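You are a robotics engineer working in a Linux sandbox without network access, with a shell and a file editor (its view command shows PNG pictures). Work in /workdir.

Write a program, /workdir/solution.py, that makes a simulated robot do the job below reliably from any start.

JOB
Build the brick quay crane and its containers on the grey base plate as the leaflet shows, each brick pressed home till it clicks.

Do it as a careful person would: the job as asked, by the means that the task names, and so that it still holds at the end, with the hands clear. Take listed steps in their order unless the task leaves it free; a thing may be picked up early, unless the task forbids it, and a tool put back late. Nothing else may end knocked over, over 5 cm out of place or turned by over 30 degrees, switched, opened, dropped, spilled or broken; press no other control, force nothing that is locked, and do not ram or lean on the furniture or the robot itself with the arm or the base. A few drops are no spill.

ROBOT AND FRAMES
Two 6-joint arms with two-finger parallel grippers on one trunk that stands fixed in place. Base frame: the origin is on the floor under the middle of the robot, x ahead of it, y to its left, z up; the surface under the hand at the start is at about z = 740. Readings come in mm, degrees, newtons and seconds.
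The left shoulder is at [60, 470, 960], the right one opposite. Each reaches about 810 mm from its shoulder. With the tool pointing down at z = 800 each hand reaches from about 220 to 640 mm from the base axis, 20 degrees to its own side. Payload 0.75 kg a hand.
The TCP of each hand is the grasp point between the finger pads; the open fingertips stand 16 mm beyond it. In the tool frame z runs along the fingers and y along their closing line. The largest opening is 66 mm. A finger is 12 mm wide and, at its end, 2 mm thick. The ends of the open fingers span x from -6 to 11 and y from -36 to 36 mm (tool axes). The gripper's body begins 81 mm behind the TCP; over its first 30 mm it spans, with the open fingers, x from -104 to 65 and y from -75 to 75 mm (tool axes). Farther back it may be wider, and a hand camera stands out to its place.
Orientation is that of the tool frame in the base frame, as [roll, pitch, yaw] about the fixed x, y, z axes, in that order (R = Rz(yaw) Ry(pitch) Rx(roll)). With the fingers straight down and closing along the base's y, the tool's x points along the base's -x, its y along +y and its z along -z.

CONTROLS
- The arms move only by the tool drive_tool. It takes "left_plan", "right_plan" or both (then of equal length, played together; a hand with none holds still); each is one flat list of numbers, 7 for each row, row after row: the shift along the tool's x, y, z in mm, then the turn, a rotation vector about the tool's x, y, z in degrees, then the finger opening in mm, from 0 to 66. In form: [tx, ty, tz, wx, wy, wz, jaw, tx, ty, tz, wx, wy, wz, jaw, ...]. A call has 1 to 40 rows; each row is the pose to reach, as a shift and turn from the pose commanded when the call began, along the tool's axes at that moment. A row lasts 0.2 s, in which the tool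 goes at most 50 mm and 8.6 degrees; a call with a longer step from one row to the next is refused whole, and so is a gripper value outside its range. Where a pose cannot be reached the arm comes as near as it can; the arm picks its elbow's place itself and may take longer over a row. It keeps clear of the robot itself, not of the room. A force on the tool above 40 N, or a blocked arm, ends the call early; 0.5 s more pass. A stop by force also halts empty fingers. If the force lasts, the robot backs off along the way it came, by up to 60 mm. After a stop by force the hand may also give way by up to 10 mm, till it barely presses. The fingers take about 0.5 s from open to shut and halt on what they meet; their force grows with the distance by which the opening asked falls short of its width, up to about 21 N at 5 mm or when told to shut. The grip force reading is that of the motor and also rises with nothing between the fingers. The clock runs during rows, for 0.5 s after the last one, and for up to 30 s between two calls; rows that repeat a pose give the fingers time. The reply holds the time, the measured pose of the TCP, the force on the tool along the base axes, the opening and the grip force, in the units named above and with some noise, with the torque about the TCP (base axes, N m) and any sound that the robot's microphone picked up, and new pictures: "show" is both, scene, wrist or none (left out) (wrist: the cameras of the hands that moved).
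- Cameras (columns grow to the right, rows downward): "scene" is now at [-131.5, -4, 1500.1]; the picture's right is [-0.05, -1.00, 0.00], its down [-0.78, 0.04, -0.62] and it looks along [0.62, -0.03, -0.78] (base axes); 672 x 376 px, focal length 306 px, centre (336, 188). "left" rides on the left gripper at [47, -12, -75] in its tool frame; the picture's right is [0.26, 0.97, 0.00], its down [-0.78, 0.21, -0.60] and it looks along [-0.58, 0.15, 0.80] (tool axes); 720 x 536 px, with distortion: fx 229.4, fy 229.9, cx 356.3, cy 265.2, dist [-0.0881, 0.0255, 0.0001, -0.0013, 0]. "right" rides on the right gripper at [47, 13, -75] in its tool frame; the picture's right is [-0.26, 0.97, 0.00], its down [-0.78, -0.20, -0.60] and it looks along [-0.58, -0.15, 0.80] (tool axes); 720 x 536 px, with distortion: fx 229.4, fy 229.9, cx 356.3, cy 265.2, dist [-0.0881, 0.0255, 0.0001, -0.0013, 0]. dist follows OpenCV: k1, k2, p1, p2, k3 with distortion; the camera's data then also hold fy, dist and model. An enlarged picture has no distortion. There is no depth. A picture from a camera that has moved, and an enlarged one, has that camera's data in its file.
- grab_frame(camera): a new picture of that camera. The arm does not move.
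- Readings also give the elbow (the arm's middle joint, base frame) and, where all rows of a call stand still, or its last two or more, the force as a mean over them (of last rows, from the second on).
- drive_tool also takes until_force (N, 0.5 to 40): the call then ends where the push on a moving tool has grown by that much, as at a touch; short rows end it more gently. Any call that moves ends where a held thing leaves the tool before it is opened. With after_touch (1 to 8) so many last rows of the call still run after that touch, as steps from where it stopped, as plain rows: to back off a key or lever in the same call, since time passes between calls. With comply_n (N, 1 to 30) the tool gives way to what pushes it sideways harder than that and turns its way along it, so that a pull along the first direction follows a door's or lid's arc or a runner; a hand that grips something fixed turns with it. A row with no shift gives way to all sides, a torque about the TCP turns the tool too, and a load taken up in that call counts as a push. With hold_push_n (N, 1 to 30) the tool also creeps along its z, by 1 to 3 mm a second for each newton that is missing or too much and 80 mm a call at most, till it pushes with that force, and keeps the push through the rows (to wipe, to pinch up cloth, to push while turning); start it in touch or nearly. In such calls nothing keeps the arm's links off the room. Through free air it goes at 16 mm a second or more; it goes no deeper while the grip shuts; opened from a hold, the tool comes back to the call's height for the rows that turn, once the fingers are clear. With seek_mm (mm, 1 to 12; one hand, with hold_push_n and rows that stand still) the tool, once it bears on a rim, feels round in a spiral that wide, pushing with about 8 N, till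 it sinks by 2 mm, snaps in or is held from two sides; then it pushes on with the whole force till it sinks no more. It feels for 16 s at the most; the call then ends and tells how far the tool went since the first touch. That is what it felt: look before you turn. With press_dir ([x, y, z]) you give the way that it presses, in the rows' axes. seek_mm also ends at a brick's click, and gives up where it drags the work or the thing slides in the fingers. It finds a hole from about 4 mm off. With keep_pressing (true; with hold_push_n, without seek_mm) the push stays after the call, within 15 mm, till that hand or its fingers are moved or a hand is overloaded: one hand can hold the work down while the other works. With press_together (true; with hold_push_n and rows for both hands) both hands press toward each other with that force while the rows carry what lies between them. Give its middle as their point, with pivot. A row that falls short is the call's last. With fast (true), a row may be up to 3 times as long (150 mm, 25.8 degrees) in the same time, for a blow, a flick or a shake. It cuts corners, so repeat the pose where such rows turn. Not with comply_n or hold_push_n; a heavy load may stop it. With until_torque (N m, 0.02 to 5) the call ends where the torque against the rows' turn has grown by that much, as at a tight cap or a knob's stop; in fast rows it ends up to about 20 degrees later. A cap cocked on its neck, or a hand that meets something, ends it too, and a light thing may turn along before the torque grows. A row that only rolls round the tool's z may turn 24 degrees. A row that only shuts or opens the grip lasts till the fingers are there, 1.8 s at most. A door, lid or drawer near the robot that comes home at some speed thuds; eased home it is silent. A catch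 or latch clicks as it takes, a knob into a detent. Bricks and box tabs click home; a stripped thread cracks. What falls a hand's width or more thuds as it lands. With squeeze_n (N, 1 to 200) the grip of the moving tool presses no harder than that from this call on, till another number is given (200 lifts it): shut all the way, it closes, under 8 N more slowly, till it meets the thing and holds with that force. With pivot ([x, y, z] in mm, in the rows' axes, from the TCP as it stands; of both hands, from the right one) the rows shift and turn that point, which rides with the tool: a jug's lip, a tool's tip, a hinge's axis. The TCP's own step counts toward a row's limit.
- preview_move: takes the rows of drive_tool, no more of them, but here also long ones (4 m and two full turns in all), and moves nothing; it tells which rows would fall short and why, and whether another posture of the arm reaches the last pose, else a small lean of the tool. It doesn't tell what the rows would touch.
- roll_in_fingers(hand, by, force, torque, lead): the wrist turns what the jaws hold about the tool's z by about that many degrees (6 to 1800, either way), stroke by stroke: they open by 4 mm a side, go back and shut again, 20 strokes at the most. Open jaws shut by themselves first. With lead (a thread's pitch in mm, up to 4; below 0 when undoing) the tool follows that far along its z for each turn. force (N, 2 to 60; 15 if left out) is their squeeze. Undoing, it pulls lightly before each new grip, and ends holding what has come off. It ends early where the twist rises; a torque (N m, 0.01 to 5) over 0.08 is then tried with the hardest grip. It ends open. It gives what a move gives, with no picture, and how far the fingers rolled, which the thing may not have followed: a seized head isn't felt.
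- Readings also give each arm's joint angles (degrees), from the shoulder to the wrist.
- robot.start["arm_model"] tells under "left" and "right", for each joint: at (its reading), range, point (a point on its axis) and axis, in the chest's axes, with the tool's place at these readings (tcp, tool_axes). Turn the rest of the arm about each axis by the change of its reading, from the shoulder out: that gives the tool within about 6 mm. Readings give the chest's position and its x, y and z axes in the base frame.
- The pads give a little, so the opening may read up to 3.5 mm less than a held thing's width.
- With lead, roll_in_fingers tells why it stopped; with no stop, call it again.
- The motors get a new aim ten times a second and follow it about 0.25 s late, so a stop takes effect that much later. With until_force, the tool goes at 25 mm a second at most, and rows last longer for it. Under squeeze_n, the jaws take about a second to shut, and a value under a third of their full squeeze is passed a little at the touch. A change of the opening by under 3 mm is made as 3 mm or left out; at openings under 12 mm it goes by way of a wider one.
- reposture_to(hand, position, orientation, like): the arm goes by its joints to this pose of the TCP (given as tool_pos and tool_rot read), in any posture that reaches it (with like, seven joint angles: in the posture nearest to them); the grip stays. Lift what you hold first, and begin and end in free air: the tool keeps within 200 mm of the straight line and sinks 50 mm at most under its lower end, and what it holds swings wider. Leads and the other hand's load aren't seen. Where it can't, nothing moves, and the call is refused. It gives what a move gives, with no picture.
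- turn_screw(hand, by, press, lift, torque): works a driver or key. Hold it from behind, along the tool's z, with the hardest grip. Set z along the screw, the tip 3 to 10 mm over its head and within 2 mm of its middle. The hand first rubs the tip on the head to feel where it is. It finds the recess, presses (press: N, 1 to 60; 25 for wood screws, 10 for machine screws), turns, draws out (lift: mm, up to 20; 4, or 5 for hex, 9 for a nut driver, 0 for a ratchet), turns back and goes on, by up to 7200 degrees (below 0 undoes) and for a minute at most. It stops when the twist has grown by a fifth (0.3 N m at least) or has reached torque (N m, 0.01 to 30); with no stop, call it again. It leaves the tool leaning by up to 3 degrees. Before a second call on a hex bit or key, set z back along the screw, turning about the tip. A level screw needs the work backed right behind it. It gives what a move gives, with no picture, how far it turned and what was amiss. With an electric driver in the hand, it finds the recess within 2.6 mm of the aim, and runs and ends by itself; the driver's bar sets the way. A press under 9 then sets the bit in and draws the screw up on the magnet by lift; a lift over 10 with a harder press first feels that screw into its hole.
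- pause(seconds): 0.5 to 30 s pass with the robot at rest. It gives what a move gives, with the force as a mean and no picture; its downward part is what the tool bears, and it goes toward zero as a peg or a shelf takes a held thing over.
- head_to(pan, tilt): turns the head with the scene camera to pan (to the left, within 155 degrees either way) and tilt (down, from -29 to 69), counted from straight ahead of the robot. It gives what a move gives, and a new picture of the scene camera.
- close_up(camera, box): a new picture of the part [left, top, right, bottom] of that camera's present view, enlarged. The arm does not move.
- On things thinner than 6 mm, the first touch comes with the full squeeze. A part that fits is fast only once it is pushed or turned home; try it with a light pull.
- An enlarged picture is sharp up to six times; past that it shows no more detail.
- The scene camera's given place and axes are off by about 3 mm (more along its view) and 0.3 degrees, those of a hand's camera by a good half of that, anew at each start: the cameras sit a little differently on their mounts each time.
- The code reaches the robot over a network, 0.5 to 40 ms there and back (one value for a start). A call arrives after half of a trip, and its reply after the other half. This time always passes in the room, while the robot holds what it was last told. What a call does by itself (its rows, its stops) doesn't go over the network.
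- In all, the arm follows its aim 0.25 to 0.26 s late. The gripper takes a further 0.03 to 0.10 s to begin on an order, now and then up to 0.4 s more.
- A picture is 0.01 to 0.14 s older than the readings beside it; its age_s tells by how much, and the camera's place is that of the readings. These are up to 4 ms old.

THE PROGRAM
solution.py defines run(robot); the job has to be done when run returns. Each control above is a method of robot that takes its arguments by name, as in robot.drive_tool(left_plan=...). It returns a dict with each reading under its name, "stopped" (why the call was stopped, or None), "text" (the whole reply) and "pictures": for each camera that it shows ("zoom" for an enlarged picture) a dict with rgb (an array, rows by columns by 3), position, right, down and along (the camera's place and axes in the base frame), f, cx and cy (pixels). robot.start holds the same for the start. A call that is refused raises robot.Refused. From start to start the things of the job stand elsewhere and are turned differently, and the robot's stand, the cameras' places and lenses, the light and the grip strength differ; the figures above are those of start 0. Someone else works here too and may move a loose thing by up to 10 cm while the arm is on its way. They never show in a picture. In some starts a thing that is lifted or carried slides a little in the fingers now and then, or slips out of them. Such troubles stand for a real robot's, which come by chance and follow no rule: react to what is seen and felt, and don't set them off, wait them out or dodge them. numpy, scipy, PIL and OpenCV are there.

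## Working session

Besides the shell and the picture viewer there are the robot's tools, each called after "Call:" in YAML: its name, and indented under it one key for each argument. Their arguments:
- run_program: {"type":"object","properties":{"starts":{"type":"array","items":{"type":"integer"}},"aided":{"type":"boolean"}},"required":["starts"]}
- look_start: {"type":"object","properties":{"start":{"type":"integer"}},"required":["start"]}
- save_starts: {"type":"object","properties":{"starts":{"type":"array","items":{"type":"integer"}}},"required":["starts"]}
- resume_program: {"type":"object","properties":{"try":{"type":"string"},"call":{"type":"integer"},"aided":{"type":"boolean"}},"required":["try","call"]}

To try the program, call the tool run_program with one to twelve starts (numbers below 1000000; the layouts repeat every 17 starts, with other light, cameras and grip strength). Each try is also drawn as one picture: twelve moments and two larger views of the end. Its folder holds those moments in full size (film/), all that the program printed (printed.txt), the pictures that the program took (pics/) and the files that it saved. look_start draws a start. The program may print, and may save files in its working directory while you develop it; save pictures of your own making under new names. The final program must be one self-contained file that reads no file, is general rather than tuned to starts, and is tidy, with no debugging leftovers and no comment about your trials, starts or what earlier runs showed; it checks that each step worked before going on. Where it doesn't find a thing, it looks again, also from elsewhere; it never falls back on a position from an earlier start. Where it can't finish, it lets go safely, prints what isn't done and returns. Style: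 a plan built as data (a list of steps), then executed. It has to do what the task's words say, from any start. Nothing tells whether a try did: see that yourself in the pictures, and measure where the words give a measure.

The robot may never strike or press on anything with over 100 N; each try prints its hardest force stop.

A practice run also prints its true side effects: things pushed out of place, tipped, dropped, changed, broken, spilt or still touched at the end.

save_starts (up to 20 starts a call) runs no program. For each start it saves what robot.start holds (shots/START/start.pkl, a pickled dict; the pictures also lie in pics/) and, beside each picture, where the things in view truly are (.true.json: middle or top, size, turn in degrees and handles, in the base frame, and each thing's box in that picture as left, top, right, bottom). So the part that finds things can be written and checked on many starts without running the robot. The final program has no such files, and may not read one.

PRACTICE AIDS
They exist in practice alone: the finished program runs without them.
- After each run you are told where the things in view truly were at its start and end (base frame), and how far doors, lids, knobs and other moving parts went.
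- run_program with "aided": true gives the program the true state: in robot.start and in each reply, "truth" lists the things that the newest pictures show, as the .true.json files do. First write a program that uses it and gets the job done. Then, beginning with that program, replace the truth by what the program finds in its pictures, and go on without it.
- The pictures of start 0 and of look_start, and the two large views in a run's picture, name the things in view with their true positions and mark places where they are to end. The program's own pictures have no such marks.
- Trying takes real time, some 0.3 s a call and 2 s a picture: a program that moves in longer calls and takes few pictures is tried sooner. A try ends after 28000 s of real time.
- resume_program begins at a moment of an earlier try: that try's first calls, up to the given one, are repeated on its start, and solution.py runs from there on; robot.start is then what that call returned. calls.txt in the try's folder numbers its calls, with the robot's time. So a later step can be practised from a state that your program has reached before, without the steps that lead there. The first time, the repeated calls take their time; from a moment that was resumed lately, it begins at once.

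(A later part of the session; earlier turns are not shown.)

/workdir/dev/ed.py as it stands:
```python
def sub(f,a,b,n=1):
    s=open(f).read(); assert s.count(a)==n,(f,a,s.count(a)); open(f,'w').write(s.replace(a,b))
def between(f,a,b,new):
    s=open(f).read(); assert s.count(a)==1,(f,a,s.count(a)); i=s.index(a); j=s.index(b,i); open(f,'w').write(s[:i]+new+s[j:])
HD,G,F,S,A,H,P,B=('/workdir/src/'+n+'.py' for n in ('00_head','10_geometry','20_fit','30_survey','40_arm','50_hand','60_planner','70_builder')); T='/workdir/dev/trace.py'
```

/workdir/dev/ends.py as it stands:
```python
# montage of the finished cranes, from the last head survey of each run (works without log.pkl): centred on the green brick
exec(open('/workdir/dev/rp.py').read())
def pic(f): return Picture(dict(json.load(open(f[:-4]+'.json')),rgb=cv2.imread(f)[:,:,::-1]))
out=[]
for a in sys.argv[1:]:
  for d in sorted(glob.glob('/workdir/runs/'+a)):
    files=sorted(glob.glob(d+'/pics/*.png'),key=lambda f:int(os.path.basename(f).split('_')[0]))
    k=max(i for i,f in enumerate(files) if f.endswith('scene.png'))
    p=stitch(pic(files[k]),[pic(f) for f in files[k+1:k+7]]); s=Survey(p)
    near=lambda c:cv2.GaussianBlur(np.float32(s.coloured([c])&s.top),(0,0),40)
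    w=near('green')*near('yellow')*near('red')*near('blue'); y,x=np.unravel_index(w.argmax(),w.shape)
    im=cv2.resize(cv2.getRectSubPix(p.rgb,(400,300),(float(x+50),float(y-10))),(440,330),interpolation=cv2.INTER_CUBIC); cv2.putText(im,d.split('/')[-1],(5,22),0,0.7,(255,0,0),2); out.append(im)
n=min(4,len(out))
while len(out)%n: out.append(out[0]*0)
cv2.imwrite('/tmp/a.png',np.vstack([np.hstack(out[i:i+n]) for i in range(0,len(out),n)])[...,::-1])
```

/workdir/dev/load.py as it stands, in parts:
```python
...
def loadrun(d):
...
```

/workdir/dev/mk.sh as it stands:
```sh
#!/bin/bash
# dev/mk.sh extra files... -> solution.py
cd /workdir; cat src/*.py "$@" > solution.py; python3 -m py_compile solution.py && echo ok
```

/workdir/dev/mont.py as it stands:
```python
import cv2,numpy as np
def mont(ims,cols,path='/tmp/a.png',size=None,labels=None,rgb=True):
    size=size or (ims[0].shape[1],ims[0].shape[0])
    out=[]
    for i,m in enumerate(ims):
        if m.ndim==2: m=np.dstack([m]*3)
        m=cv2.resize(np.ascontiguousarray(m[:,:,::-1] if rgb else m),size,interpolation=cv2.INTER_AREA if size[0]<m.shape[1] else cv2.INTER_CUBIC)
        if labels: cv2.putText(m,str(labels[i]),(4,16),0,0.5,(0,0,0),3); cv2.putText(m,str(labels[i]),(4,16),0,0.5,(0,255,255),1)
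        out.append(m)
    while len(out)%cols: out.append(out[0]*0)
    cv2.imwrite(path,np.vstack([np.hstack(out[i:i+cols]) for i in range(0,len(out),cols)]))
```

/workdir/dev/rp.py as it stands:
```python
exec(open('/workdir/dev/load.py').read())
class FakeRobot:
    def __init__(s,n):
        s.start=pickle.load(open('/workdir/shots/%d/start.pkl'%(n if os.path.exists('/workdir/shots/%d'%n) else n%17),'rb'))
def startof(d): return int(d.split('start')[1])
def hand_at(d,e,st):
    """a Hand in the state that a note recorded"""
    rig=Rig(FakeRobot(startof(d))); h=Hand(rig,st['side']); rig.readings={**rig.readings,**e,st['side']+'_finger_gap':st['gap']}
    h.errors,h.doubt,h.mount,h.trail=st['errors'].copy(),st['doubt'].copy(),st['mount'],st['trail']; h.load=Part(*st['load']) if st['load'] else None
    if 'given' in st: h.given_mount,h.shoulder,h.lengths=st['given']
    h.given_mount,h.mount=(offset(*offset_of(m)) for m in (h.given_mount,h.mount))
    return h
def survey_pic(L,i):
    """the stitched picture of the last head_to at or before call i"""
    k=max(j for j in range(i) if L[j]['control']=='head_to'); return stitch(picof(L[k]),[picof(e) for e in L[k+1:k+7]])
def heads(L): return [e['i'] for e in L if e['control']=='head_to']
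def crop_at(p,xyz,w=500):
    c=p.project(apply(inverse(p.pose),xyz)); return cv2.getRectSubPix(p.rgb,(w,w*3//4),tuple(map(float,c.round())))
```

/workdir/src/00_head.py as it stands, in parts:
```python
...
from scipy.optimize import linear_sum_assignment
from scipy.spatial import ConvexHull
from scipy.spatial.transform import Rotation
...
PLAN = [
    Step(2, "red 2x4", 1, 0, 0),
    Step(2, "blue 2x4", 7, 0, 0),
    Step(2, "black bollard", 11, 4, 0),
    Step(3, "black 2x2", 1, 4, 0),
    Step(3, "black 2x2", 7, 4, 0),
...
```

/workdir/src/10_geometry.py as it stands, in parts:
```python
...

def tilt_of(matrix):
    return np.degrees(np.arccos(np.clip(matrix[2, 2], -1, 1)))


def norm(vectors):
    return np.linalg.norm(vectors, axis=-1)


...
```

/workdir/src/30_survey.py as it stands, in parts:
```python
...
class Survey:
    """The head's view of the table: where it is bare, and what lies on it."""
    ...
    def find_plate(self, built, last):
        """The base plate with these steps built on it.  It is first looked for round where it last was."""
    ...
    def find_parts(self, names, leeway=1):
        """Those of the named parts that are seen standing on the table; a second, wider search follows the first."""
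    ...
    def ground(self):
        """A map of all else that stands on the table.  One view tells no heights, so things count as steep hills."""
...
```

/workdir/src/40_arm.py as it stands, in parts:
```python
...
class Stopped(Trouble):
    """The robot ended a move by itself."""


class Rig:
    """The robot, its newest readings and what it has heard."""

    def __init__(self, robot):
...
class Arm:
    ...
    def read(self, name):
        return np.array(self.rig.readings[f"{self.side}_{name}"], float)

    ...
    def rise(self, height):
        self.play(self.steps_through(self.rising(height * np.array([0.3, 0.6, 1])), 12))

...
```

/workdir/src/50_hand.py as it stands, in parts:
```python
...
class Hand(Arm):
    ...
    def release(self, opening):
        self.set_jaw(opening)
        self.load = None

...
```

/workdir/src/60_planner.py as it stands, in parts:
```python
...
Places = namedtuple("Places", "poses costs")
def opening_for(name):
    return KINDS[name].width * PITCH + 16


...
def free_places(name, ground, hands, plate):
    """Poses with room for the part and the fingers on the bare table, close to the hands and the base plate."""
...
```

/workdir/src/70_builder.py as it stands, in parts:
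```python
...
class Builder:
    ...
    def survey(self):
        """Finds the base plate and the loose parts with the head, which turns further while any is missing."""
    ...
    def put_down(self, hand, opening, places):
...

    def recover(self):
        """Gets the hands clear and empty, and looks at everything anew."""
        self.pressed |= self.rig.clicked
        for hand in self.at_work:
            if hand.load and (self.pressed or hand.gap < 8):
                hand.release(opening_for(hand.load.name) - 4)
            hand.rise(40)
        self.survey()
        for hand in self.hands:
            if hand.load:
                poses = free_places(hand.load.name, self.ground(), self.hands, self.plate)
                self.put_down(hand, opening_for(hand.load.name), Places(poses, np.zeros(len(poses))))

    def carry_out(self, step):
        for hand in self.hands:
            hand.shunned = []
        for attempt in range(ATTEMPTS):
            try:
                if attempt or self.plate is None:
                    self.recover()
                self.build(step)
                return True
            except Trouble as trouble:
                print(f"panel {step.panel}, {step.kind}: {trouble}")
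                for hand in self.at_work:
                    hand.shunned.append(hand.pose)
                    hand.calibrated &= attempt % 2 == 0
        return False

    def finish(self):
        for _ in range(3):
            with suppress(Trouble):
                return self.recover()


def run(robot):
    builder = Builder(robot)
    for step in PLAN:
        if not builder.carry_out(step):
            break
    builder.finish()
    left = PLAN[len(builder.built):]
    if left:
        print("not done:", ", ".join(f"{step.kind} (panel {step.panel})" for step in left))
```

```bash
cd /workdir && cat > /tmp/e2.py <<'EOF'
exec(open('/workdir/dev/ed.py').read())
sub(G,'''def tilt_of(matrix):
    return np.degrees(np.arccos(np.clip(matrix[2, 2], -1, 1)))


''','')
sub(HD,'import ConvexHull','import ConvexHull, QhullError')
sub(A,'''    """The robot ended a move by itself."""

''','''    """The robot ended a move by itself."""


TROUBLES = (Trouble, ValueError, QhullError, cv2.error)     # a picture that makes no sense is a trouble as well

''')
between(B,'''    def recover(self):''','''    def carry_out''','''    def empty_hands(self):
        for hand in self.hands:
            if hand.load:
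                poses = free_places(hand.load.name, self.ground(), self.hands, self.plate)
                self.put_down(hand, opening_for(hand.load.name), Places(poses, np.zeros(len(poses))))

    def recover(self):
        """Gets the hands clear and empty, and looks at everything anew."""
        self.pressed |= self.rig.clicked
        for hand in self.at_work:
            if hand.load and (self.pressed or hand.gap < 8):
                hand.release(opening_for(hand.load.name) - 4)
            hand.rise(40)
        self.survey()
        self.empty_hands()

''')
sub(B,'except Trouble as trouble','except TROUBLES as trouble')
between(B,'''    def finish(self):''','''def run(''','''    def finish(self):
        """Leaves the hands empty and clear, however far the work has got."""
        for action in (self.recover, self.empty_hands, self.park):
            with suppress(*TROUBLES):
                action()


''')
EOF
python3 /tmp/e2.py && python3 dev/lint.py && grep -n tilt_of dev/*.py | head -3; (timeout 550 python3 dev/t9.py 2>&1 | tail -20)
```

```text
blank runs [] lines 1792
dev/t12.py:17:        if sh.any(): hd,T=best_poke(B.hands,B.plate,PLATE*UP,B.ground(),sh); out.append('{drag %s %s %.0f}'%(sh,hd.side,tilt_of(T@DOWN))); B.plate=pose(sh)@B.plate
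"""
Traceback (most recent call last):
  File "/workdir/dev/t9.py", line 4, in one
    p,T=mosaic(RUNS[n]); t0=time.time(); s=Survey(p); P=s.find_plate(); s.set_aside(shape_of('base plate'),P.pose); t1=time.time()
                                                        ~~~~~~~~~~~~^^
TypeError: Survey.find_plate() missing 2 required positional arguments: 'built' and 'last'
"""

The above exception was the direct cause of the following exception:

Traceback (most recent call last):
  File "/workdir/dev/t9.py", line 24, in <module>
    for r in P.imap(one,[int(a) for a in sys.argv[1:]] or range(17)): print(r)
             ~~~~~~^^^^^^^^^^^^^^^^^^^^^^^^^^^^^^^^^^^^^^^^^^^^^^^^^
TypeError: Survey.find_plate() missing 2 required positional arguments: 'built' and 'last'
```

```bash
cd /workdir && echo 'def tilt_of(m): return np.degrees(np.arccos(np.clip(m[2, 2], -1, 1)))' >> dev/load.py && cat > dev/t22.py <<'EOF'
# replays every logged survey and compares with what the run found
import os; os.environ['OMP_NUM_THREADS']=os.environ['OPENBLAS_NUM_THREADS']='1'
exec(open('/workdir/dev/rp.py').read()); cv2.setNumThreads(1)
def one(d):
    L=loadrun(d); out=[]; last=None; known=[]
    for e in L:
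        if 'survey' in e['notes']:
            n=e['notes']['survey']; t0=time.time()
            if n['built']<19:
                s=Survey(survey_pic(L,e['i'])); T=s.find_plate(tuple(PLAN[:n['built']]),last); names=[p[0] for p in n['loose']]
                parts=s.find_parts(names); s.ground()
                bad=[a for a,P in n['loose'] if not any(p.name==a and norm((p.pose-P)[:3,3])<2 for p in parts)]
                out.append('%d:b%d %s %d/%d %s %.0fs'%(e['i'],n['built'],'none' if T is None else '%.1f'%norm((T-n['plate'])[:3,3]),len(parts),len(names),bad,time.time()-t0))
            last=n['plate']
    return d+' '+' | '.join(out)
from multiprocessing import Pool
with Pool(2) as P:
    for r in P.imap(one,[d.split('/')[-1] for a in sys.argv[1:] for d in sorted(glob.glob('/workdir/runs/'+a))]): print(r,flush=True)
EOF
timeout 570 python3 dev/t22.py '02[23]*'
```

```text
022_start31 13:b0 0.0 19/19 [] 15s
022_start35 13:b0 0.0 19/19 [] 17s
022_start38 13:b0 0.0 19/19 [] 15s | 91:b2 0.0 17/17 [] 15s | 390:b11 0.0 8/8 [] 9s
022_start41 13:b0 0.0 19/19 [] 15s | 35:b0 0.0 19/19 [] 17s
022_start43 13:b0 0.0 19/19 [] 16s
022_start44 13:b0 0.0 19/19 [] 15s | 433:b11 0.0 7/7 [] 9s
022_start45 14:b0 0.0 19/19 [] 15s | 36:b0 0.0 19/19 [] 18s
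022_start49 13:b0 0.0 19/19 [] 15s | 180:b5 0.0 14/14 [] 14s
023_start14 13:b0 0.0 19/19 [] 19s | 104:b2 0.0 17/17 [] 15s
023_start51 13:b0 0.0 19/19 [] 19s
023_start53 13:b0 0.0 19/19 [] 16s
023_start54 13:b0 0.0 19/19 [] 16s
023_start55 13:b0 0.0 19/19 [] 15s | 106:b2 0.0 17/17 [] 14s | 397:b11 0.0 8/8 [] 9s
023_start56 13:b0 0.0 19/19 [] 17s | 151:b4 0.0 15/15 [] 14s
023_start57 13:b0 0.0 19/19 [] 16s | 175:b5 0.0 14/14 [] 13s
023_start59 13:b0 0.0 19/19 [] 15s | 390:b11 0.0 7/8 ['black drum'] 10s
023_start61 13:b0 0.0 19/19 [] 15s
023_start63 13:b0 0.0 19/19 [] 16s | 32:b0 0.0 19/19 [] 15s
023_start64 13:b0 0.0 19/19 [] 17s | 187:b5 0.0 14/14 [] 13s
023_start67 13:b0 0.0 19/19 [] 16s
```

```bash
cd /workdir && dev/mk.sh dev/trace.py && cp -r src src_v24
```

```text
ok
```

Call:
run_program:
  starts: [100,101,102,103,104,105,106,107,108,109,110,111]
  aided: false

```text
start 100: the program ran to its end; ended at 1028 s after 571 calls; force stops 0; side effects: none; picture: runs/024_start100/film.png
truly, at the start (base frame, mm): grey base plate middle [401.0, -173.0, 745.0], turned 90.0 degrees; red two-by-four brick middle [516.0, -209.0, 752.0], turned 160.0 degrees; blue two-by-four brick middle [507.0, -454.0, 752.0], turned 27.0 degrees; black round brick middle [266.0, -67.0, 752.0], turned -42.0 degrees; black two-by-two brick middle [329.0, 41.0, 752.0], turned 105.0 degrees; black two-by-two brick middle [485.0, -522.0, 752.0], turned -177.0 degrees; green two-by-four brick middle [375.0, 249.0, 752.0], turned -133.0 degrees; white two-by-three brick middle [586.0, 23.0, 752.0], turned 26.0 degrees; yellow two-by-two brick middle [583.0, -285.0, 752.0], turned 63.0 degrees; yellow two-by-two brick middle [522.0, -18.0, 752.0], turned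 -68.0 degrees; yellow two-by-two brick middle [408.0, -475.0, 752.0], turned 169.0 degrees; yellow two-by-two brick middle [335.0, -352.0, 752.0], turned 62.0 degrees; yellow two-by-ten building plate middle [400.0, 57.0, 745.0], turned -83.0 degrees; blue two-by-two brick middle [512.0, -119.0, 752.0], turned 77.0 degrees; red two-by-two brick middle [316.0, 176.0, 752.0], turned 20.0 degrees; clear blue two-by-two brick middle [478.0, -361.0, 752.0], turned 55.0 degrees
truly, at the end (base frame, mm): grey base plate middle [404.0, -174.0, 745.0], turned 92.0 degrees; red two-by-four brick middle [371.0, -127.0, 758.0], turned -88.0 degrees; blue two-by-four brick middle [374.0, -223.0, 758.0], turned -88.0 degrees; black round brick middle [432.0, -261.0, 758.0], turned 71.0 degrees; black two-by-two brick middle [434.0, -109.0, 758.0], turned -88.0 degrees; black two-by-two brick middle [437.0, -205.0, 758.0], turned -178.0 degrees; green two-by-four brick middle [371.0, -143.0, 777.0], turned 92.0 degrees; white two-by-three brick middle [374.0, -215.0, 777.0], turned -88.0 degrees; yellow two-by-two brick middle [437.0, -205.0, 777.0], turned -88.0 degrees; yellow two-by-two brick middle [437.0, -205.0, 797.0], turned 92.0 degrees; yellow two-by-two brick middle [434.0, -109.0, 796.0], turned 2.0 degrees; yellow two-by-two brick middle [434.0, -109.0, 777.0], turned -88.0 degrees; yellow two-by-ten building plate middle [436.0, -173.0, 809.0], turned 92.0 degrees; blue two-by-two brick middle [434.0, -109.0, 822.0], turned 2.0 degrees; red two-by-two brick middle [436.0, -157.0, 822.0], turned 92.0 degrees; clear blue two-by-two brick middle [437.0, -205.0, 822.0], turned -88.0 degrees
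built 19 heard {'click': 19, 'pop': 0, 'thud': 0} calls 571 {'taps': 81, 'pics': 238, 'surveys': 2, 'pushes': 1, 'picks': 23} real 1535

start 101: the program ran to its end; ended at 1690 s after 815 calls; force stops 0; side effects: none; picture: runs/024_start101/film.png
truly, at the start (base frame, mm): grey base plate middle [396.0, -131.0, 745.0], turned -91.0 degrees; red two-by-four brick middle [566.0, -224.0, 752.0], turned -62.0 degrees; blue two-by-four brick middle [457.0, -479.0, 752.0], turned -123.0 degrees; black round brick middle [289.0, -60.0, 752.0], turned -31.0 degrees; black two-by-two brick middle [463.0, -264.0, 752.0], turned -57.0 degrees; black two-by-two brick middle [578.0, -338.0, 752.0], turned 26.0 degrees; green two-by-four brick middle [353.0, 152.0, 752.0], turned -56.0 degrees; white two-by-three brick middle [314.0, 264.0, 752.0], turned 122.0 degrees; yellow two-by-two brick middle [573.0, -147.0, 752.0], turned -179.0 degrees; yellow two-by-two brick middle [297.0, -134.0, 752.0], turned -62.0 degrees; yellow two-by-two brick middle [371.0, -429.0, 752.0], turned 14.0 degrees; yellow two-by-two brick middle [375.0, -334.0, 752.0], turned -124.0 degrees; yellow two-by-ten building plate middle [471.0, 94.0, 745.0], turned -76.0 degrees; blue two-by-two brick middle [303.0, -315.0, 752.0], turned 57.0 degrees; red two-by-two brick middle [543.0, -93.0, 752.0], turned -65.0 degrees; clear blue two-by-two brick middle [401.0, -263.0, 752.0], turned 99.0 degrees
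truly, at the end (base frame, mm): grey base plate middle [378.0, -505.0, 745.0], turned -177.0 degrees; red two-by-four brick middle [424.0, -471.0, 758.0], turned 3.0 degrees; blue two-by-four brick middle [328.0, -476.0, 758.0], turned 3.0 degrees; black round brick middle [291.0, -533.0, 758.0], turned 13.0 degrees; black two-by-two brick middle [443.0, -534.0, 758.0], turned 3.0 degrees; black two-by-two brick middle [347.0, -539.0, 758.0], turned 93.0 degrees; green two-by-four brick middle [408.0, -472.0, 777.0], turned 3.0 degrees; white two-by-three brick middle [336.0, -475.0, 777.0], turned 3.0 degrees; yellow two-by-two brick middle [347.0, -539.0, 797.0], turned -87.0 degrees; yellow two-by-two brick middle [443.0, -534.0, 777.0], turned 93.0 degrees; yellow two-by-two brick middle [443.0, -534.0, 797.0], turned 93.0 degrees; yellow two-by-two brick middle [347.0, -539.0, 777.0], turned 3.0 degrees; yellow two-by-ten building plate middle [379.0, -537.0, 809.0], turned -177.0 degrees; blue two-by-two brick middle [443.0, -534.0, 822.0], turned 93.0 degrees; red two-by-two brick middle [395.0, -536.0, 822.0], turned 93.0 degrees; clear blue two-by-two brick middle [347.0, -538.0, 822.0], turned -87.0 degrees
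panel 4, white 2x3: the white 2x3 is not where it was
panel 7, yellow beam: the base plate is not where it was
panel 7, yellow beam: the base plate is not to be seen
panel 7, yellow beam: the base plate is not to be seen
panel 7, yellow beam: the base plate is not to be seen
panel 7, yellow beam: the base plate is not to be seen
built 19 heard {'click': 21, 'pop': 2, 'thud': 2} calls 815 {'taps': 107, 'pics': 403, 'surveys': 8, 'pushes': 2, 'picks': 25} real 3105

start 102: the program ran to its end; ended at 391 s after 148 calls; force stops 0; side effects: none; picture: runs/024_start102/film.png
truly, at the start (base frame, mm): grey base plate middle [414.0, -85.0, 745.0], turned 83.0 degrees; red two-by-four brick middle [579.0, -135.0, 752.0], turned -77.0 degrees; blue two-by-four brick middle [482.0, -277.0, 752.0], turned 54.0 degrees; black round brick middle [531.0, -177.0, 752.0], turned 23.0 degrees; black two-by-two brick middle [655.0, 137.0, 752.0], turned -104.0 degrees; black two-by-two brick middle [471.0, -374.0, 752.0], turned 148.0 degrees; green two-by-four brick middle [392.0, 388.0, 752.0], turned 113.0 degrees; white two-by-three brick middle [362.0, 62.0, 752.0], turned 87.0 degrees; yellow two-by-two brick middle [498.0, 221.0, 752.0], turned -7.0 degrees; yellow two-by-two brick middle [316.0, -56.0, 752.0], turned -11.0 degrees; yellow two-by-two brick middle [570.0, -225.0, 752.0], turned -77.0 degrees; yellow two-by-two brick middle [366.0, -236.0, 752.0], turned 3.0 degrees; yellow two-by-ten building plate middle [374.0, 222.0, 745.0], turned -21.0 degrees; blue two-by-two brick middle [302.0, -243.0, 752.0], turned 19.0 degrees; red two-by-two brick middle [405.0, 141.0, 752.0], turned -156.0 degrees; clear blue two-by-two brick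 middle [561.0, -309.0, 752.0], turned -47.0 degrees
truly, at the end (base frame, mm): grey base plate middle [414.0, -85.0, 745.0], turned 83.0 degrees; red two-by-four brick middle [464.0, -147.0, 759.0], turned -32.0 degrees; blue two-by-four brick middle [482.0, -277.0, 752.0], turned 54.0 degrees; black round brick middle [531.0, -177.0, 752.0], turned 23.0 degrees; black two-by-two brick middle [655.0, 137.0, 752.0], turned -104.0 degrees; black two-by-two brick middle [471.0, -374.0, 752.0], turned 148.0 degrees; green two-by-four brick middle [392.0, 388.0, 752.0], turned 113.0 degrees; white two-by-three brick middle [362.0, 62.0, 752.0], turned 87.0 degrees; yellow two-by-two brick middle [498.0, 221.0, 752.0], turned -7.0 degrees; yellow two-by-two brick middle [316.0, -56.0, 752.0], turned -11.0 degrees; yellow two-by-two brick middle [570.0, -225.0, 752.0], turned -77.0 degrees; yellow two-by-two brick middle [366.0, -236.0, 752.0], turned 3.0 degrees; yellow two-by-ten building plate middle [374.0, 222.0, 745.0], turned -21.0 degrees; blue two-by-two brick middle [302.0, -243.0, 752.0], turned 19.0 degrees; red two-by-two brick middle [405.0, 141.0, 752.0], turned -156.0 degrees; clear blue two-by-two brick middle [561.0, -309.0, 752.0], turned -47.0 degrees
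panel 2, red 2x4: the right arm was stopped in row 13 (right hand): the held thing left the tool; the commanded pose is now the measured one
panel 2, red 2x4: the red 2x4 is not where it was
panel 2, red 2x4: the red 2x4 is not where it was
panel 2, red 2x4: the red 2x4 is not where it was
panel 2, red 2x4: the red 2x4 is not where it was
panel 2, red 2x4: the red 2x4 is not where it was
panel 2, red 2x4: the red 2x4 is not where it was
not done: red 2x4 (panel 2), blue 2x4 (panel 2), black bollard (panel 2), black 2x2 (panel 3), black 2x2 (panel 3), green 2x4 (panel 4), white 2x3 (panel 4), yellow 2x2 (panel 5), yellow 2x2 (panel 5), yellow 2x2 (panel 6), yellow 2x2 (panel 6), yellow beam (panel 7), blue 2x2 (panel 8), red 2x2 (panel 8), clear 2x2 (panel 8), white roof (panel 9), blue slope (panel 9), black drum (panel 10), orange lamp (panel 10)
built 0 heard {'click': 0, 'pop': 0, 'thud': 0} calls 148 {'taps': 3, 'pics': 84, 'surveys': 8, 'pushes': 0, 'picks': 8} real 706

start 103: the program ran to its end; ended at 1192 s after 545 calls; force stops 0; side effects: none; picture: runs/024_start103/film.png
truly, at the start (base frame, mm): grey base plate middle [401.0, -73.0, 745.0], turned 90.0 degrees; red two-by-four brick middle [297.0, -269.0, 752.0], turned 80.0 degrees; blue two-by-four brick middle [441.0, -257.0, 752.0], turned -90.0 degrees; black round brick middle [547.0, 134.0, 752.0], turned -115.0 degrees; black two-by-two brick middle [431.0, 241.0, 752.0], turned -169.0 degrees; black two-by-two brick middle [485.0, 21.0, 752.0], turned -167.0 degrees; green two-by-four brick middle [335.0, 189.0, 752.0], turned 85.0 degrees; white two-by-three brick middle [308.0, 59.0, 752.0], turned -93.0 degrees; yellow two-by-two brick middle [641.0,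 120.0, 752.0], turned 15.0 degrees; yellow two-by-two brick middle [530.0, -345.0, 752.0], turned -17.0 degrees; yellow two-by-two brick middle [378.0, -324.0, 752.0], turned 31.0 degrees; yellow two-by-two brick middle [314.0, -80.0, 752.0], turned 6.0 degrees; yellow two-by-ten building plate middle [534.0, -81.0, 745.0], turned 134.0 degrees; blue two-by-two brick middle [506.0, -220.0, 752.0], turned -14.0 degrees; red two-by-two brick middle [498.0, 160.0, 752.0], turned -108.0 degrees; clear blue two-by-two brick middle [376.0, -205.0, 752.0], turned -69.0 degrees
truly, at the end (base frame, mm): grey base plate middle [404.0, -71.0, 745.0], turned 91.0 degrees; red two-by-four brick middle [371.0, -24.0, 758.0], turned -89.0 degrees; blue two-by-four brick middle [373.0, -120.0, 758.0], turned 91.0 degrees; black round brick middle [438.0, -146.0, 757.0], turned -52.0 degrees; black two-by-two brick middle [431.0, 241.0, 752.0], turned -169.0 degrees; black two-by-two brick middle [485.0, 21.0, 752.0], turned -167.0 degrees; green two-by-four brick middle [335.0, 189.0, 752.0], turned 85.0 degrees; white two-by-three brick middle [308.0, 59.0, 752.0], turned -93.0 degrees; yellow two-by-two brick middle [641.0, 120.0, 752.0], turned 15.0 degrees; yellow two-by-two brick middle [530.0, -345.0, 752.0], turned -17.0 degrees; yellow two-by-two brick middle [378.0, -324.0, 752.0], turned 31.0 degrees; yellow two-by-two brick middle [314.0, -80.0, 752.0], turned 6.0 degrees; yellow two-by-ten building plate middle [534.0, -81.0, 745.0], turned 134.0 degrees; blue two-by-two brick middle [506.0, -220.0, 752.0], turned -14.0 degrees; red two-by-two brick middle [498.0, 160.0, 752.0], turned -108.0 degrees; clear blue two-by-two brick middle [376.0, -205.0, 752.0], turned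 -69.0 degrees
panel 2, black bollard: the black bollard is not where it was
panel 2, black bollard: no black bollard is to be seen
panel 2, black bollard: the black bollard is not where it was
panel 2, black bollard: no black bollard is to be seen
panel 2, black bollard: no black bollard is to be seen
panel 2, black bollard: no black bollard is to be seen
panel 2, black bollard: no black bollard is to be seen
not done: black bollard (panel 2), black 2x2 (panel 3), black 2x2 (panel 3), green 2x4 (panel 4), white 2x3 (panel 4), yellow 2x2 (panel 5), yellow 2x2 (panel 5), yellow 2x2 (panel 6), yellow 2x2 (panel 6), yellow beam (panel 7), blue 2x2 (panel 8), red 2x2 (panel 8), clear 2x2 (panel 8), white roof (panel 9), blue slope (panel 9), black drum (panel 10), orange lamp (panel 10)
built 2 heard {'click': 2, 'pop': 0, 'thud': 0} calls 545 {'taps': 22, 'pics': 296, 'surveys': 8, 'pushes': 1, 'picks': 7} real 1775

start 104: the program ran to its end; ended at 1099 s after 602 calls; force stops 0; side effects: none; picture: runs/024_start104/film.png
truly, at the start (base frame, mm): grey base plate middle [418.0, -75.0, 745.0], turned 86.0 degrees; red two-by-four brick middle [531.0, -79.0, 752.0], turned 104.0 degrees; blue two-by-four brick middle [529.0, -309.0, 752.0], turned -93.0 degrees; black round brick middle [343.0, 62.0, 752.0], turned 38.0 degrees; black two-by-two brick middle [306.0, -8.0, 752.0], turned -138.0 degrees; black two-by-two brick middle [328.0, -186.0, 752.0], turned -174.0 degrees; green two-by-four brick middle [362.0, 368.0, 752.0], turned 14.0 degrees; white two-by-three brick middle [576.0, 95.0, 752.0], turned -155.0 degrees; yellow two-by-two brick middle [384.0, -211.0, 752.0], turned 151.0 degrees; yellow two-by-two brick middle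 [551.0, -190.0, 752.0], turned 169.0 degrees; yellow two-by-two brick middle [442.0, -285.0, 752.0], turned -33.0 degrees; yellow two-by-two brick middle [393.0, -378.0, 752.0], turned 51.0 degrees; yellow two-by-ten building plate middle [495.0, 184.0, 745.0], turned -94.0 degrees; blue two-by-two brick middle [585.0, -280.0, 752.0], turned 138.0 degrees; red two-by-two brick middle [403.0, 274.0, 752.0], turned -30.0 degrees; clear blue two-by-two brick middle [473.0, -407.0, 752.0], turned 106.0 degrees
truly, at the end (base frame, mm): grey base plate middle [422.0, -79.0, 745.0], turned 89.0 degrees; red two-by-four brick middle [391.0, -30.0, 758.0], turned -91.0 degrees; blue two-by-four brick middle [389.0, -126.0, 758.0], turned 89.0 degrees; black round brick middle [445.0, -167.0, 758.0], turned 68.0 degrees; black two-by-two brick middle [455.0, -15.0, 758.0], turned 89.0 degrees; black two-by-two brick middle [454.0, -111.0, 758.0], turned 89.0 degrees; green two-by-four brick middle [391.0, -46.0, 777.0], turned -91.0 degrees; white two-by-three brick middle [390.0, -118.0, 777.0], turned -91.0 degrees; yellow two-by-two brick middle [455.0, -15.0, 777.0], turned -1.0 degrees; yellow two-by-two brick middle [454.0, -111.0, 777.0], turned 89.0 degrees; yellow two-by-two brick middle [455.0, -15.0, 796.0], turned 179.0 degrees; yellow two-by-two brick middle [454.0, -111.0, 797.0], turned -91.0 degrees; yellow two-by-ten building plate middle [454.0, -79.0, 809.0], turned 89.0 degrees; blue two-by-two brick middle [455.0, -15.0, 822.0], turned -91.0 degrees; red two-by-two brick middle [454.0, -63.0, 822.0], turned 179.0 degrees; clear blue two-by-two brick middle [454.0, -111.0, 822.0], turned -1.0 degrees
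built 19 heard {'click': 19, 'pop': 0, 'thud': 0} calls 602 {'taps': 84, 'pics': 247, 'surveys': 2, 'pushes': 0, 'picks': 26} real 1532

start 105: the program ran to its end; ended at 1145 s after 630 calls; force stops 0; side effects: none; picture: runs/024_start105/film.png
truly, at the start (base frame, mm): grey base plate middle [405.0, -143.0, 745.0], turned 90.0 degrees; red two-by-four brick middle [520.0, -290.0, 752.0], turned 83.0 degrees; blue two-by-four brick middle [308.0, -212.0, 752.0], turned -76.0 degrees; black round brick middle [554.0, -181.0, 752.0], turned 3.0 degrees; black two-by-two brick middle [567.0, -123.0, 752.0], turned 176.0 degrees; black two-by-two brick middle [489.0, -122.0, 752.0], turned 2.0 degrees; green two-by-four brick middle [327.0, 234.0, 752.0], turned 45.0 degrees; white two-by-three brick middle [286.0, 53.0, 752.0], turned 90.0 degrees; yellow two-by-two brick middle [572.0, 133.0, 752.0], turned 29.0 degrees; yellow two-by-two brick middle [360.0, -317.0, 752.0], turned 36.0 degrees; yellow two-by-two brick middle [300.0, -82.0, 752.0], turned 47.0 degrees; yellow two-by-two brick middle [390.0, -455.0, 752.0], turned 38.0 degrees; yellow two-by-ten building plate middle [401.0, 54.0, 745.0], turned 160.0 degrees; blue two-by-two brick middle [437.0, -353.0, 752.0], turned -89.0 degrees; red two-by-two brick middle [526.0, 75.0, 752.0], turned -154.0 degrees; clear blue two-by-two brick middle [511.0, -205.0, 752.0], turned -86.0 degrees
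truly, at the end (base frame, mm): grey base plate middle [400.0, -151.0, 745.0], turned 92.0 degrees; red two-by-four brick middle [366.0, -104.0, 758.0], turned -88.0 degrees; blue two-by-four brick middle [369.0, -200.0, 758.0], turned 92.0 degrees; black round brick middle [426.0, -239.0, 758.0], turned 178.0 degrees; black two-by-two brick middle [433.0, -182.0, 758.0], turned -88.0 degrees; black two-by-two brick middle [430.0, -86.0, 758.0], turned -178.0 degrees; green two-by-four brick middle [367.0, -120.0, 777.0], turned 92.0 degrees; white two-by-three brick middle [369.0, -192.0, 777.0], turned -88.0 degrees; yellow two-by-two brick middle [433.0, -182.0, 797.0], turned 2.0 degrees; yellow two-by-two brick middle [433.0, -182.0, 777.0], turned -88.0 degrees; yellow two-by-two brick middle [430.0, -86.0, 777.0], turned -178.0 degrees; yellow two-by-two brick middle [430.0, -86.0, 796.0], turned -88.0 degrees; yellow two-by-ten building plate middle [432.0, -150.0, 809.0], turned 92.0 degrees; blue two-by-two brick middle [430.0, -86.0, 822.0], turned 92.0 degrees; red two-by-two brick middle [431.0, -134.0, 822.0], turned 2.0 degrees; clear blue two-by-two brick middle [433.0, -182.0, 822.0], turned 2.0 degrees
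built 19 heard {'click': 19, 'pop': 0, 'thud': 0} calls 630 {'taps': 88, 'pics': 251, 'surveys': 2, 'pushes': 1, 'picks': 27} real 1605

start 106: the program ran to its end; ended at 2200 s after 1118 calls; force stops 3, the hardest at 40 N; side effects: none; picture: runs/024_start106/film.png
truly, at the start (base frame, mm): grey base plate middle [511.0, -122.0, 745.0], turned -58.0 degrees; red two-by-four brick middle [577.0, -286.0, 752.0], turned 88.0 degrees; blue two-by-four brick middle [343.0, -72.0, 752.0], turned -68.0 degrees; black round brick middle [627.0, 137.0, 752.0], turned -139.0 degrees; black two-by-two brick middle [345.0, -199.0, 752.0], turned -66.0 degrees; black two-by-two brick middle [312.0, -256.0, 752.0], turned 10.0 degrees; green two-by-four brick middle [330.0, 170.0, 752.0], turned -68.0 degrees; white two-by-three brick middle [341.0, 86.0, 752.0], turned 1.0 degrees; yellow two-by-two brick middle [576.0, 23.0, 752.0], turned -9.0 degrees; yellow two-by-two brick middle [455.0, -282.0, 752.0], turned 95.0 degrees; yellow two-by-two brick middle [276.0, -70.0, 752.0], turned -144.0 degrees; yellow two-by-two brick middle [564.0, -436.0, 752.0], turned -26.0 degrees; yellow two-by-ten building plate middle [441.0, 158.0, 745.0], turned -114.0 degrees; blue two-by-two brick middle [307.0, -353.0, 752.0], turned -145.0 degrees; red two-by-two brick middle [528.0, 99.0, 752.0], turned 175.0 degrees; clear blue two-by-two brick middle [456.0, -382.0, 752.0], turned 112.0 degrees
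truly, at the end (base frame, mm): grey base plate middle [504.0, -131.0, 745.0], turned -57.0 degrees; red two-by-four brick middle [451.0, -108.0, 758.0], turned -57.0 degrees; blue two-by-four brick middle [503.0, -188.0, 758.0], turned 123.0 degrees; black round brick middle [572.0, -192.0, 758.0], turned 104.0 degrees; black two-by-two brick middle [496.0, -59.0, 758.0], turned -57.0 degrees; black two-by-two brick middle [548.0, -140.0, 758.0], turned 33.0 degrees; green two-by-four brick middle [460.0, -121.0, 777.0], turned -57.0 degrees; white two-by-three brick middle [499.0, -182.0, 777.0], turned 123.0 degrees; yellow two-by-two brick middle [548.0, -140.0, 796.0], turned -147.0 degrees; yellow two-by-two brick middle [496.0, -60.0, 777.0], turned 123.0 degrees; yellow two-by-two brick middle [548.0, -140.0, 777.0], turned 123.0 degrees; yellow two-by-two brick middle [496.0, -60.0, 796.0], turned -57.0 degrees; yellow two-by-ten building plate middle [531.0, -113.0, 809.0], turned 123.0 degrees; blue two-by-two brick middle [496.0, -60.0, 822.0], turned 123.0 degrees; red two-by-two brick middle [522.0, -100.0, 822.0], turned -57.0 degrees; clear blue two-by-two brick middle [548.0, -140.0, 822.0], turned 33.0 degrees
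panel 10, orange lamp: the orange lamp is not where it was
panel 10, orange lamp: no orange lamp is to be seen
panel 10, orange lamp: no orange lamp is to be seen
panel 10, orange lamp: no orange lamp is to be seen
panel 10, orange lamp: no orange lamp is to be seen
panel 10, orange lamp: no orange lamp is to be seen
panel 10, orange lamp: no orange lamp is to be seen
not done: orange lamp (panel 10)
built 18 heard {'click': 18, 'pop': 0, 'thud': 0} calls 1118 {'taps': 108, 'pics': 513, 'surveys': 8, 'pushes': 2, 'picks': 29} real 2823

start 107: the program ran to its end; ended at 1082 s after 595 calls; force stops 0; side effects: none; picture: runs/024_start107/film.png
truly, at the start (base frame, mm): grey base plate middle [401.0, -73.0, 745.0], turned 90.0 degrees; red two-by-four brick middle [324.0, -278.0, 752.0], turned -8.0 degrees; blue two-by-four brick middle [481.0, -237.0, 752.0], turned -120.0 degrees; black round brick middle [440.0, 50.0, 752.0], turned -157.0 degrees; black two-by-two brick middle [651.0, 132.0, 752.0], turned 34.0 degrees; black two-by-two brick middle [514.0, 76.0, 752.0], turned -50.0 degrees; green two-by-four brick middle [311.0, 74.0, 752.0], turned 82.0 degrees; white two-by-three brick middle [310.0, 342.0, 752.0], turned -83.0 degrees; yellow two-by-two brick middle [539.0, -87.0, 752.0], turned -56.0 degrees; yellow two-by-two brick middle [543.0, -315.0, 752.0], turned 43.0 degrees; yellow two-by-two brick middle [306.0, -1.0, 752.0], turned 145.0 degrees; yellow two-by-two brick middle [528.0, -159.0, 752.0], turned -107.0 degrees; yellow two-by-ten building plate middle [411.0, 192.0, 745.0], turned 73.0 degrees; blue two-by-two brick middle [291.0, -92.0, 752.0], turned -115.0 degrees; red two-by-two brick middle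 [561.0, 153.0, 752.0], turned -11.0 degrees; clear blue two-by-two brick middle [379.0, -212.0, 752.0], turned 133.0 degrees
truly, at the end (base frame, mm): grey base plate middle [399.0, -70.0, 745.0], turned 92.0 degrees; red two-by-four brick middle [364.0, -23.0, 758.0], turned 92.0 degrees; blue two-by-four brick middle [369.0, -119.0, 758.0], turned 92.0 degrees; black round brick middle [426.0, -156.0, 758.0], turned -136.0 degrees; black two-by-two brick middle [432.0, -100.0, 758.0], turned 92.0 degrees; black two-by-two brick middle [428.0, -4.0, 758.0], turned -88.0 degrees; green two-by-four brick middle [365.0, -39.0, 777.0], turned -88.0 degrees; white two-by-three brick middle [368.0, -111.0, 777.0], turned -88.0 degrees; yellow two-by-two brick middle [431.0, -100.0, 797.0], turned -177.0 degrees; yellow two-by-two brick middle [427.0, -4.0, 797.0], turned -88.0 degrees; yellow two-by-two brick middle [428.0, -4.0, 777.0], turned -88.0 degrees; yellow two-by-two brick middle [432.0, -100.0, 777.0], turned -178.0 degrees; yellow two-by-ten building plate middle [430.0, -68.0, 809.0], turned -88.0 degrees; blue two-by-two brick middle [427.0, -4.0, 822.0], turned -178.0 degrees; red two-by-two brick middle [429.0, -52.0, 822.0], turned 2.0 degrees; clear blue two-by-two brick middle [431.0, -100.0, 822.0], turned 2.0 degrees
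panel 8, clear 2x2: the clear 2x2 is not where it was
built 19 heard {'click': 19, 'pop': 0, 'thud': 0} calls 595 {'taps': 80, 'pics': 258, 'surveys': 3, 'pushes': 1, 'picks': 24} real 1581

start 108: the program ran to its end; ended at 1216 s after 691 calls; force stops 0; side effects: none; picture: runs/024_start108/film.png
truly, at the start (base frame, mm): grey base plate middle [344.0, -135.0, 745.0], turned 102.0 degrees; red two-by-four brick middle [523.0, -236.0, 752.0], turned -42.0 degrees; blue two-by-four brick middle [482.0, -320.0, 752.0], turned 120.0 degrees; black round brick middle [514.0, -42.0, 752.0], turned -27.0 degrees; black two-by-two brick middle [375.0, 79.0, 752.0], turned 80.0 degrees; black two-by-two brick middle [552.0, -466.0, 752.0], turned 156.0 degrees; green two-by-four brick middle [323.0, 281.0, 752.0], turned 58.0 degrees; white two-by-three brick middle [414.0, 22.0, 752.0], turned -176.0 degrees; yellow two-by-two brick middle [579.0, 187.0, 752.0], turned -64.0 degrees; yellow two-by-two brick middle [310.0, -281.0, 752.0], turned -23.0 degrees; yellow two-by-two brick middle [302.0, -370.0, 752.0], turned 102.0 degrees; yellow two-by-two brick middle [382.0, -324.0, 752.0], turned -121.0 degrees; yellow two-by-ten building plate middle [452.0, 152.0, 745.0], turned -105.0 degrees; blue two-by-two brick middle [324.0, -446.0, 752.0], turned -1.0 degrees; red two-by-two brick middle [522.0, 147.0, 752.0], turned -77.0 degrees; clear blue two-by-two brick middle [503.0, -126.0, 752.0], turned -163.0 degrees
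truly, at the end (base frame, mm): grey base plate middle [331.0, -150.0, 745.0], turned 102.0 degrees; red two-by-four brick middle [289.0, -110.0, 758.0], turned 102.0 degrees; blue two-by-four brick middle [310.0, -204.0, 758.0], turned -78.0 degrees; black round brick middle [373.0, -231.0, 758.0], turned 60.0 degrees; black two-by-two brick middle [369.0, -175.0, 758.0], turned 102.0 degrees; black two-by-two brick middle [349.0, -81.0, 758.0], turned -78.0 degrees; green two-by-four brick middle [293.0, -126.0, 777.0], turned -78.0 degrees; white two-by-three brick middle [308.0, -196.0, 777.0], turned -78.0 degrees; yellow two-by-two brick middle [369.0, -175.0, 797.0], turned -78.0 degrees; yellow two-by-two brick middle [349.0, -81.0, 777.0], turned -168.0 degrees; yellow two-by-two brick middle [348.0, -81.0, 797.0], turned 12.0 degrees; yellow two-by-two brick middle [369.0, -175.0, 777.0], turned -168.0 degrees; yellow two-by-ten building plate middle [362.0, -143.0, 809.0], turned -78.0 degrees; blue two-by-two brick middle [348.0, -81.0, 822.0], turned -168.0 degrees; red two-by-two brick middle [358.0, -128.0, 822.0], turned 12.0 degrees; clear blue two-by-two brick middle [369.0, -175.0, 822.0], turned 102.0 degrees
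panel 4, green 2x4: the green 2x4 is not where it was
built 19 heard {'click': 19, 'pop': 0, 'thud': 0} calls 691 {'taps': 108, 'pics': 295, 'surveys': 3, 'pushes': 1, 'picks': 26} real 1724

start 109: the program ran to its end; ended at 1302 s after 700 calls; force stops 0; side effects: none; picture: runs/024_start109/film.png
truly, at the start (base frame, mm): grey base plate middle [386.0, -108.0, 745.0], turned -173.0 degrees; red two-by-four brick middle [508.0, -216.0, 752.0], turned 5.0 degrees; blue two-by-four brick middle [354.0, -242.0, 752.0], turned 71.0 degrees; black round brick middle [284.0, 188.0, 752.0], turned 170.0 degrees; black two-by-two brick middle [537.0, -101.0, 752.0], turned 35.0 degrees; black two-by-two brick middle [582.0, -272.0, 752.0], turned -120.0 degrees; green two-by-four brick middle [311.0, 368.0, 752.0], turned 8.0 degrees; white two-by-three brick middle [337.0, 1.0, 752.0], turned 30.0 degrees; yellow two-by-two brick middle [678.0, 166.0, 752.0], turned -156.0 degrees; yellow two-by-two brick middle [440.0, -214.0, 752.0], turned -92.0 degrees; yellow two-by-two brick middle [413.0, 86.0, 752.0], turned 74.0 degrees; yellow two-by-two brick middle [507.0, -378.0, 752.0], turned -102.0 degrees; yellow two-by-ten building plate middle [396.0, 250.0, 745.0], turned -12.0 degrees; blue two-by-two brick middle [406.0, -336.0, 752.0], turned -122.0 degrees; red two-by-two brick middle [555.0, 201.0, 752.0], turned -146.0 degrees; clear blue two-by-two brick middle [500.0, -286.0, 752.0], turned 115.0 degrees
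truly, at the end (base frame, mm): grey base plate middle [382.0, -113.0, 745.0], turned -172.0 degrees; red two-by-four brick middle [425.0, -75.0, 758.0], turned -172.0 degrees; blue two-by-four brick middle [330.0, -88.0, 758.0], turned -172.0 degrees; black round brick middle [298.0, -149.0, 758.0], turned -59.0 degrees; black two-by-two brick middle [354.0, -150.0, 758.0], turned -82.0 degrees; black two-by-two brick middle [450.0, -136.0, 758.0], turned 98.0 degrees; green two-by-four brick middle [409.0, -77.0, 777.0], turned -172.0 degrees; white two-by-three brick middle [338.0, -87.0, 777.0], turned -172.0 degrees; yellow two-by-two brick middle [354.0, -149.0, 797.0], turned -82.0 degrees; yellow two-by-two brick middle [450.0, -136.0, 777.0], turned 8.0 degrees; yellow two-by-two brick middle [449.0, -136.0, 797.0], turned -172.0 degrees; yellow two-by-two brick middle [354.0, -150.0, 777.0], turned 98.0 degrees; yellow two-by-ten building plate middle [386.0, -145.0, 809.0], turned -172.0 degrees; blue two-by-two brick middle [449.0, -136.0, 822.0], turned 8.0 degrees; red two-by-two brick middle [402.0, -143.0, 822.0], turned -82.0 degrees; clear blue two-by-two brick middle [354.0, -149.0, 822.0], turned -82.0 degrees
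panel 2, black bollard: the black bollard is not where it was
built 19 heard {'click': 19, 'pop': 0, 'thud': 0} calls 700 {'taps': 108, 'pics': 283, 'surveys': 3, 'pushes': 1, 'picks': 29} real 1764

start 110: the program ran to its end; ended at 1274 s after 693 calls; force stops 0; side effects: none; picture: runs/024_start110/film.png
truly, at the start (base frame, mm): grey base plate middle [447.0, -117.0, 745.0], turned 91.0 degrees; red two-by-four brick middle [502.0, -312.0, 752.0], turned -117.0 degrees; blue two-by-four brick middle [556.0, -164.0, 752.0], turned 11.0 degrees; black round brick middle [379.0, 8.0, 752.0], turned 18.0 degrees; black two-by-two brick middle [402.0, 286.0, 752.0], turned -153.0 degrees; black two-by-two brick middle [350.0, -443.0, 752.0], turned 165.0 degrees; green two-by-four brick middle [470.0, 168.0, 752.0], turned -80.0 degrees; white two-by-three brick middle [639.0, 121.0, 752.0], turned 170.0 degrees; yellow two-by-two brick middle [622.0, 188.0, 752.0], turned -117.0 degrees; yellow two-by-two brick middle [440.0, -461.0, 752.0], turned -36.0 degrees; yellow two-by-two brick middle [357.0, -138.0, 752.0], turned -117.0 degrees; yellow two-by-two brick middle [353.0, -372.0, 752.0], turned 90.0 degrees; yellow two-by-ten building plate middle [578.0, 35.0, 745.0], turned -10.0 degrees; blue two-by-two brick middle [425.0, -288.0, 752.0], turned 140.0 degrees; red two-by-two brick middle [424.0, 53.0, 752.0], turned -11.0 degrees; clear blue two-by-two brick middle [615.0, -313.0, 752.0], turned 76.0 degrees
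truly, at the end (base frame, mm): grey base plate middle [440.0, -125.0, 745.0], turned 92.0 degrees; red two-by-four brick middle [406.0, -78.0, 758.0], turned 92.0 degrees; blue two-by-four brick middle [409.0, -174.0, 758.0], turned 92.0 degrees; black round brick middle [467.0, -212.0, 758.0], turned 152.0 degrees; black two-by-two brick middle [473.0, -156.0, 758.0], turned -178.0 degrees; black two-by-two brick middle [470.0, -60.0, 758.0], turned 2.0 degrees; green two-by-four brick middle [407.0, -94.0, 777.0], turned 92.0 degrees; white two-by-three brick middle [409.0, -166.0, 777.0], turned -88.0 degrees; yellow two-by-two brick middle [472.0, -156.0, 797.0], turned -178.0 degrees; yellow two-by-two brick middle [469.0, -60.0, 797.0], turned -178.0 degrees; yellow two-by-two brick middle [469.0, -60.0, 777.0], turned -178.0 degrees; yellow two-by-two brick middle [473.0, -156.0, 777.0], turned 2.0 degrees; yellow two-by-ten building plate middle [471.0, -124.0, 809.0], turned -88.0 degrees; blue two-by-two brick middle [469.0, -60.0, 822.0], turned 2.0 degrees; red two-by-two brick middle [471.0, -108.0, 822.0], turned 2.0 degrees; clear blue two-by-two brick middle [472.0, -156.0, 822.0], turned -178.0 degrees
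panel 2, red 2x4: the red 2x4 is not where it was
built 19 heard {'click': 21, 'pop': 2, 'thud': 0} calls 693 {'taps': 102, 'pics': 288, 'surveys': 3, 'pushes': 3, 'picks': 27} real 1782

start 111: the program ran to its end; ended at 1045 s after 599 calls; force stops 0; side effects: none; picture: runs/024_start111/film.png
truly, at the start (base frame, mm): grey base plate middle [400.0, -276.0, 745.0], turned 93.0 degrees; red two-by-four brick middle [299.0, -374.0, 752.0], turned 63.0 degrees; blue two-by-four brick middle [280.0, -494.0, 752.0], turned -72.0 degrees; black round brick middle [413.0, 195.0, 752.0], turned 118.0 degrees; black two-by-two brick middle [297.0, 143.0, 752.0], turned 66.0 degrees; black two-by-two brick middle [494.0, -443.0, 752.0], turned -171.0 degrees; green two-by-four brick middle [285.0, -120.0, 752.0], turned 163.0 degrees; white two-by-three brick middle [355.0, -33.0, 752.0], turned -135.0 degrees; yellow two-by-two brick middle [284.0, 54.0, 752.0], turned -150.0 degrees; yellow two-by-two brick middle [527.0, -332.0, 752.0], turned 174.0 degrees; yellow two-by-two brick middle [360.0, -539.0, 752.0], turned -52.0 degrees; yellow two-by-two brick middle [307.0, -303.0, 752.0], turned 163.0 degrees; yellow two-by-ten building plate middle [430.0, 3.0, 745.0], turned -85.0 degrees; blue two-by-two brick middle [548.0, -232.0, 752.0], turned 155.0 degrees; red two-by-two brick middle [489.0, -176.0, 752.0], turned 1.0 degrees; clear blue two-by-two brick middle [418.0, -457.0, 752.0], turned 21.0 degrees
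truly, at the end (base frame, mm): grey base plate middle [394.0, -281.0, 745.0], turned 93.0 degrees; red two-by-four brick middle [360.0, -235.0, 758.0], turned -87.0 degrees; blue two-by-four brick middle [364.0, -331.0, 758.0], turned -87.0 degrees; black round brick middle [422.0, -368.0, 758.0], turned 5.0 degrees; black two-by-two brick middle [428.0, -312.0, 758.0], turned 3.0 degrees; black two-by-two brick middle [423.0, -216.0, 758.0], turned 3.0 degrees; green two-by-four brick middle [360.0, -251.0, 777.0], turned -87.0 degrees; white two-by-three brick middle [364.0, -323.0, 777.0], turned 93.0 degrees; yellow two-by-two brick middle [427.0, -312.0, 797.0], turned -87.0 degrees; yellow two-by-two brick middle [428.0, -312.0, 777.0], turned 3.0 degrees; yellow two-by-two brick middle [423.0, -216.0, 797.0], turned -177.0 degrees; yellow two-by-two brick middle [423.0, -216.0, 777.0], turned -87.0 degrees; yellow two-by-ten building plate middle [426.0, -280.0, 809.0], turned 93.0 degrees; blue two-by-two brick middle [422.0, -216.0, 822.0], turned 3.0 degrees; red two-by-two brick middle [425.0, -264.0, 822.0], turned -87.0 degrees; clear blue two-by-two brick middle [427.0, -312.0, 822.0], turned -87.0 degrees
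built 19 heard {'click': 19, 'pop': 0, 'thud': 0} calls 599 {'taps': 87, 'pics': 252, 'surveys': 2, 'pushes': 3, 'picks': 22} real 1578
```

```bash
cd /workdir; cat dev/tr.sh; grep -n 'STEP\|!!!!\|>>' runs/024_start101/trace.txt | cut -c1-200 | sed -n 20,45p
```

```text
#!/bin/bash
# tr.sh RUN from to [grep -v pattern]
awk -v a=$2 -v b=$3 '$1>=a && $1<=b' /workdir/runs/$1/trace.txt | grep -Ev "${4:-^$}" | sed -E 's/ +/ /g; s/\[ /[/; s/ \]/]/; s/-0\.( |\])/0\1/g; s/\.( |\])/\1/g' | cut -c1-170
309: 286       >> ['heard: click']
313: 289 == STEP 9 yellow 2x2 t=516
332: 307       >> ['heard: click']
336: 310 == STEP 10 yellow 2x2 t=550
356: 329       >> ['heard: click']
360: 332 == STEP 11 yellow beam t=588
402: 374 !!!! fit_on the base plate is not where it was
403: 397 !!!! survey the base plate is not to be seen
404: 418 !!!! survey the base plate is not to be seen
405: 439 !!!! survey the base plate is not to be seen
406: 460 !!!! survey the base plate is not to be seen
407: 475       >> ['heard: pop, pop, thud, thud']
414: 487 == STEP 11 yellow beam t=1118
449: 517       >> ['heard: click']
466: 529       >> ['heard: click']
498: 568       >> ['heard: click']
502: 570 == STEP 12 blue 2x2 t=1259
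521: 587       >> ['heard: click']
525: 590 == STEP 13 red 2x2 t=1288
547: 613       >> ['heard: click']
551: 616 == STEP 14 clear 2x2 t=1336
571: 635       >> ['heard: click']
575: 638 == STEP 15 white roof t=1372
608: 671       >> ['heard: click']
612: 673 == STEP 16 blue slope t=1435
658: 724       >> ['heard: click']
```

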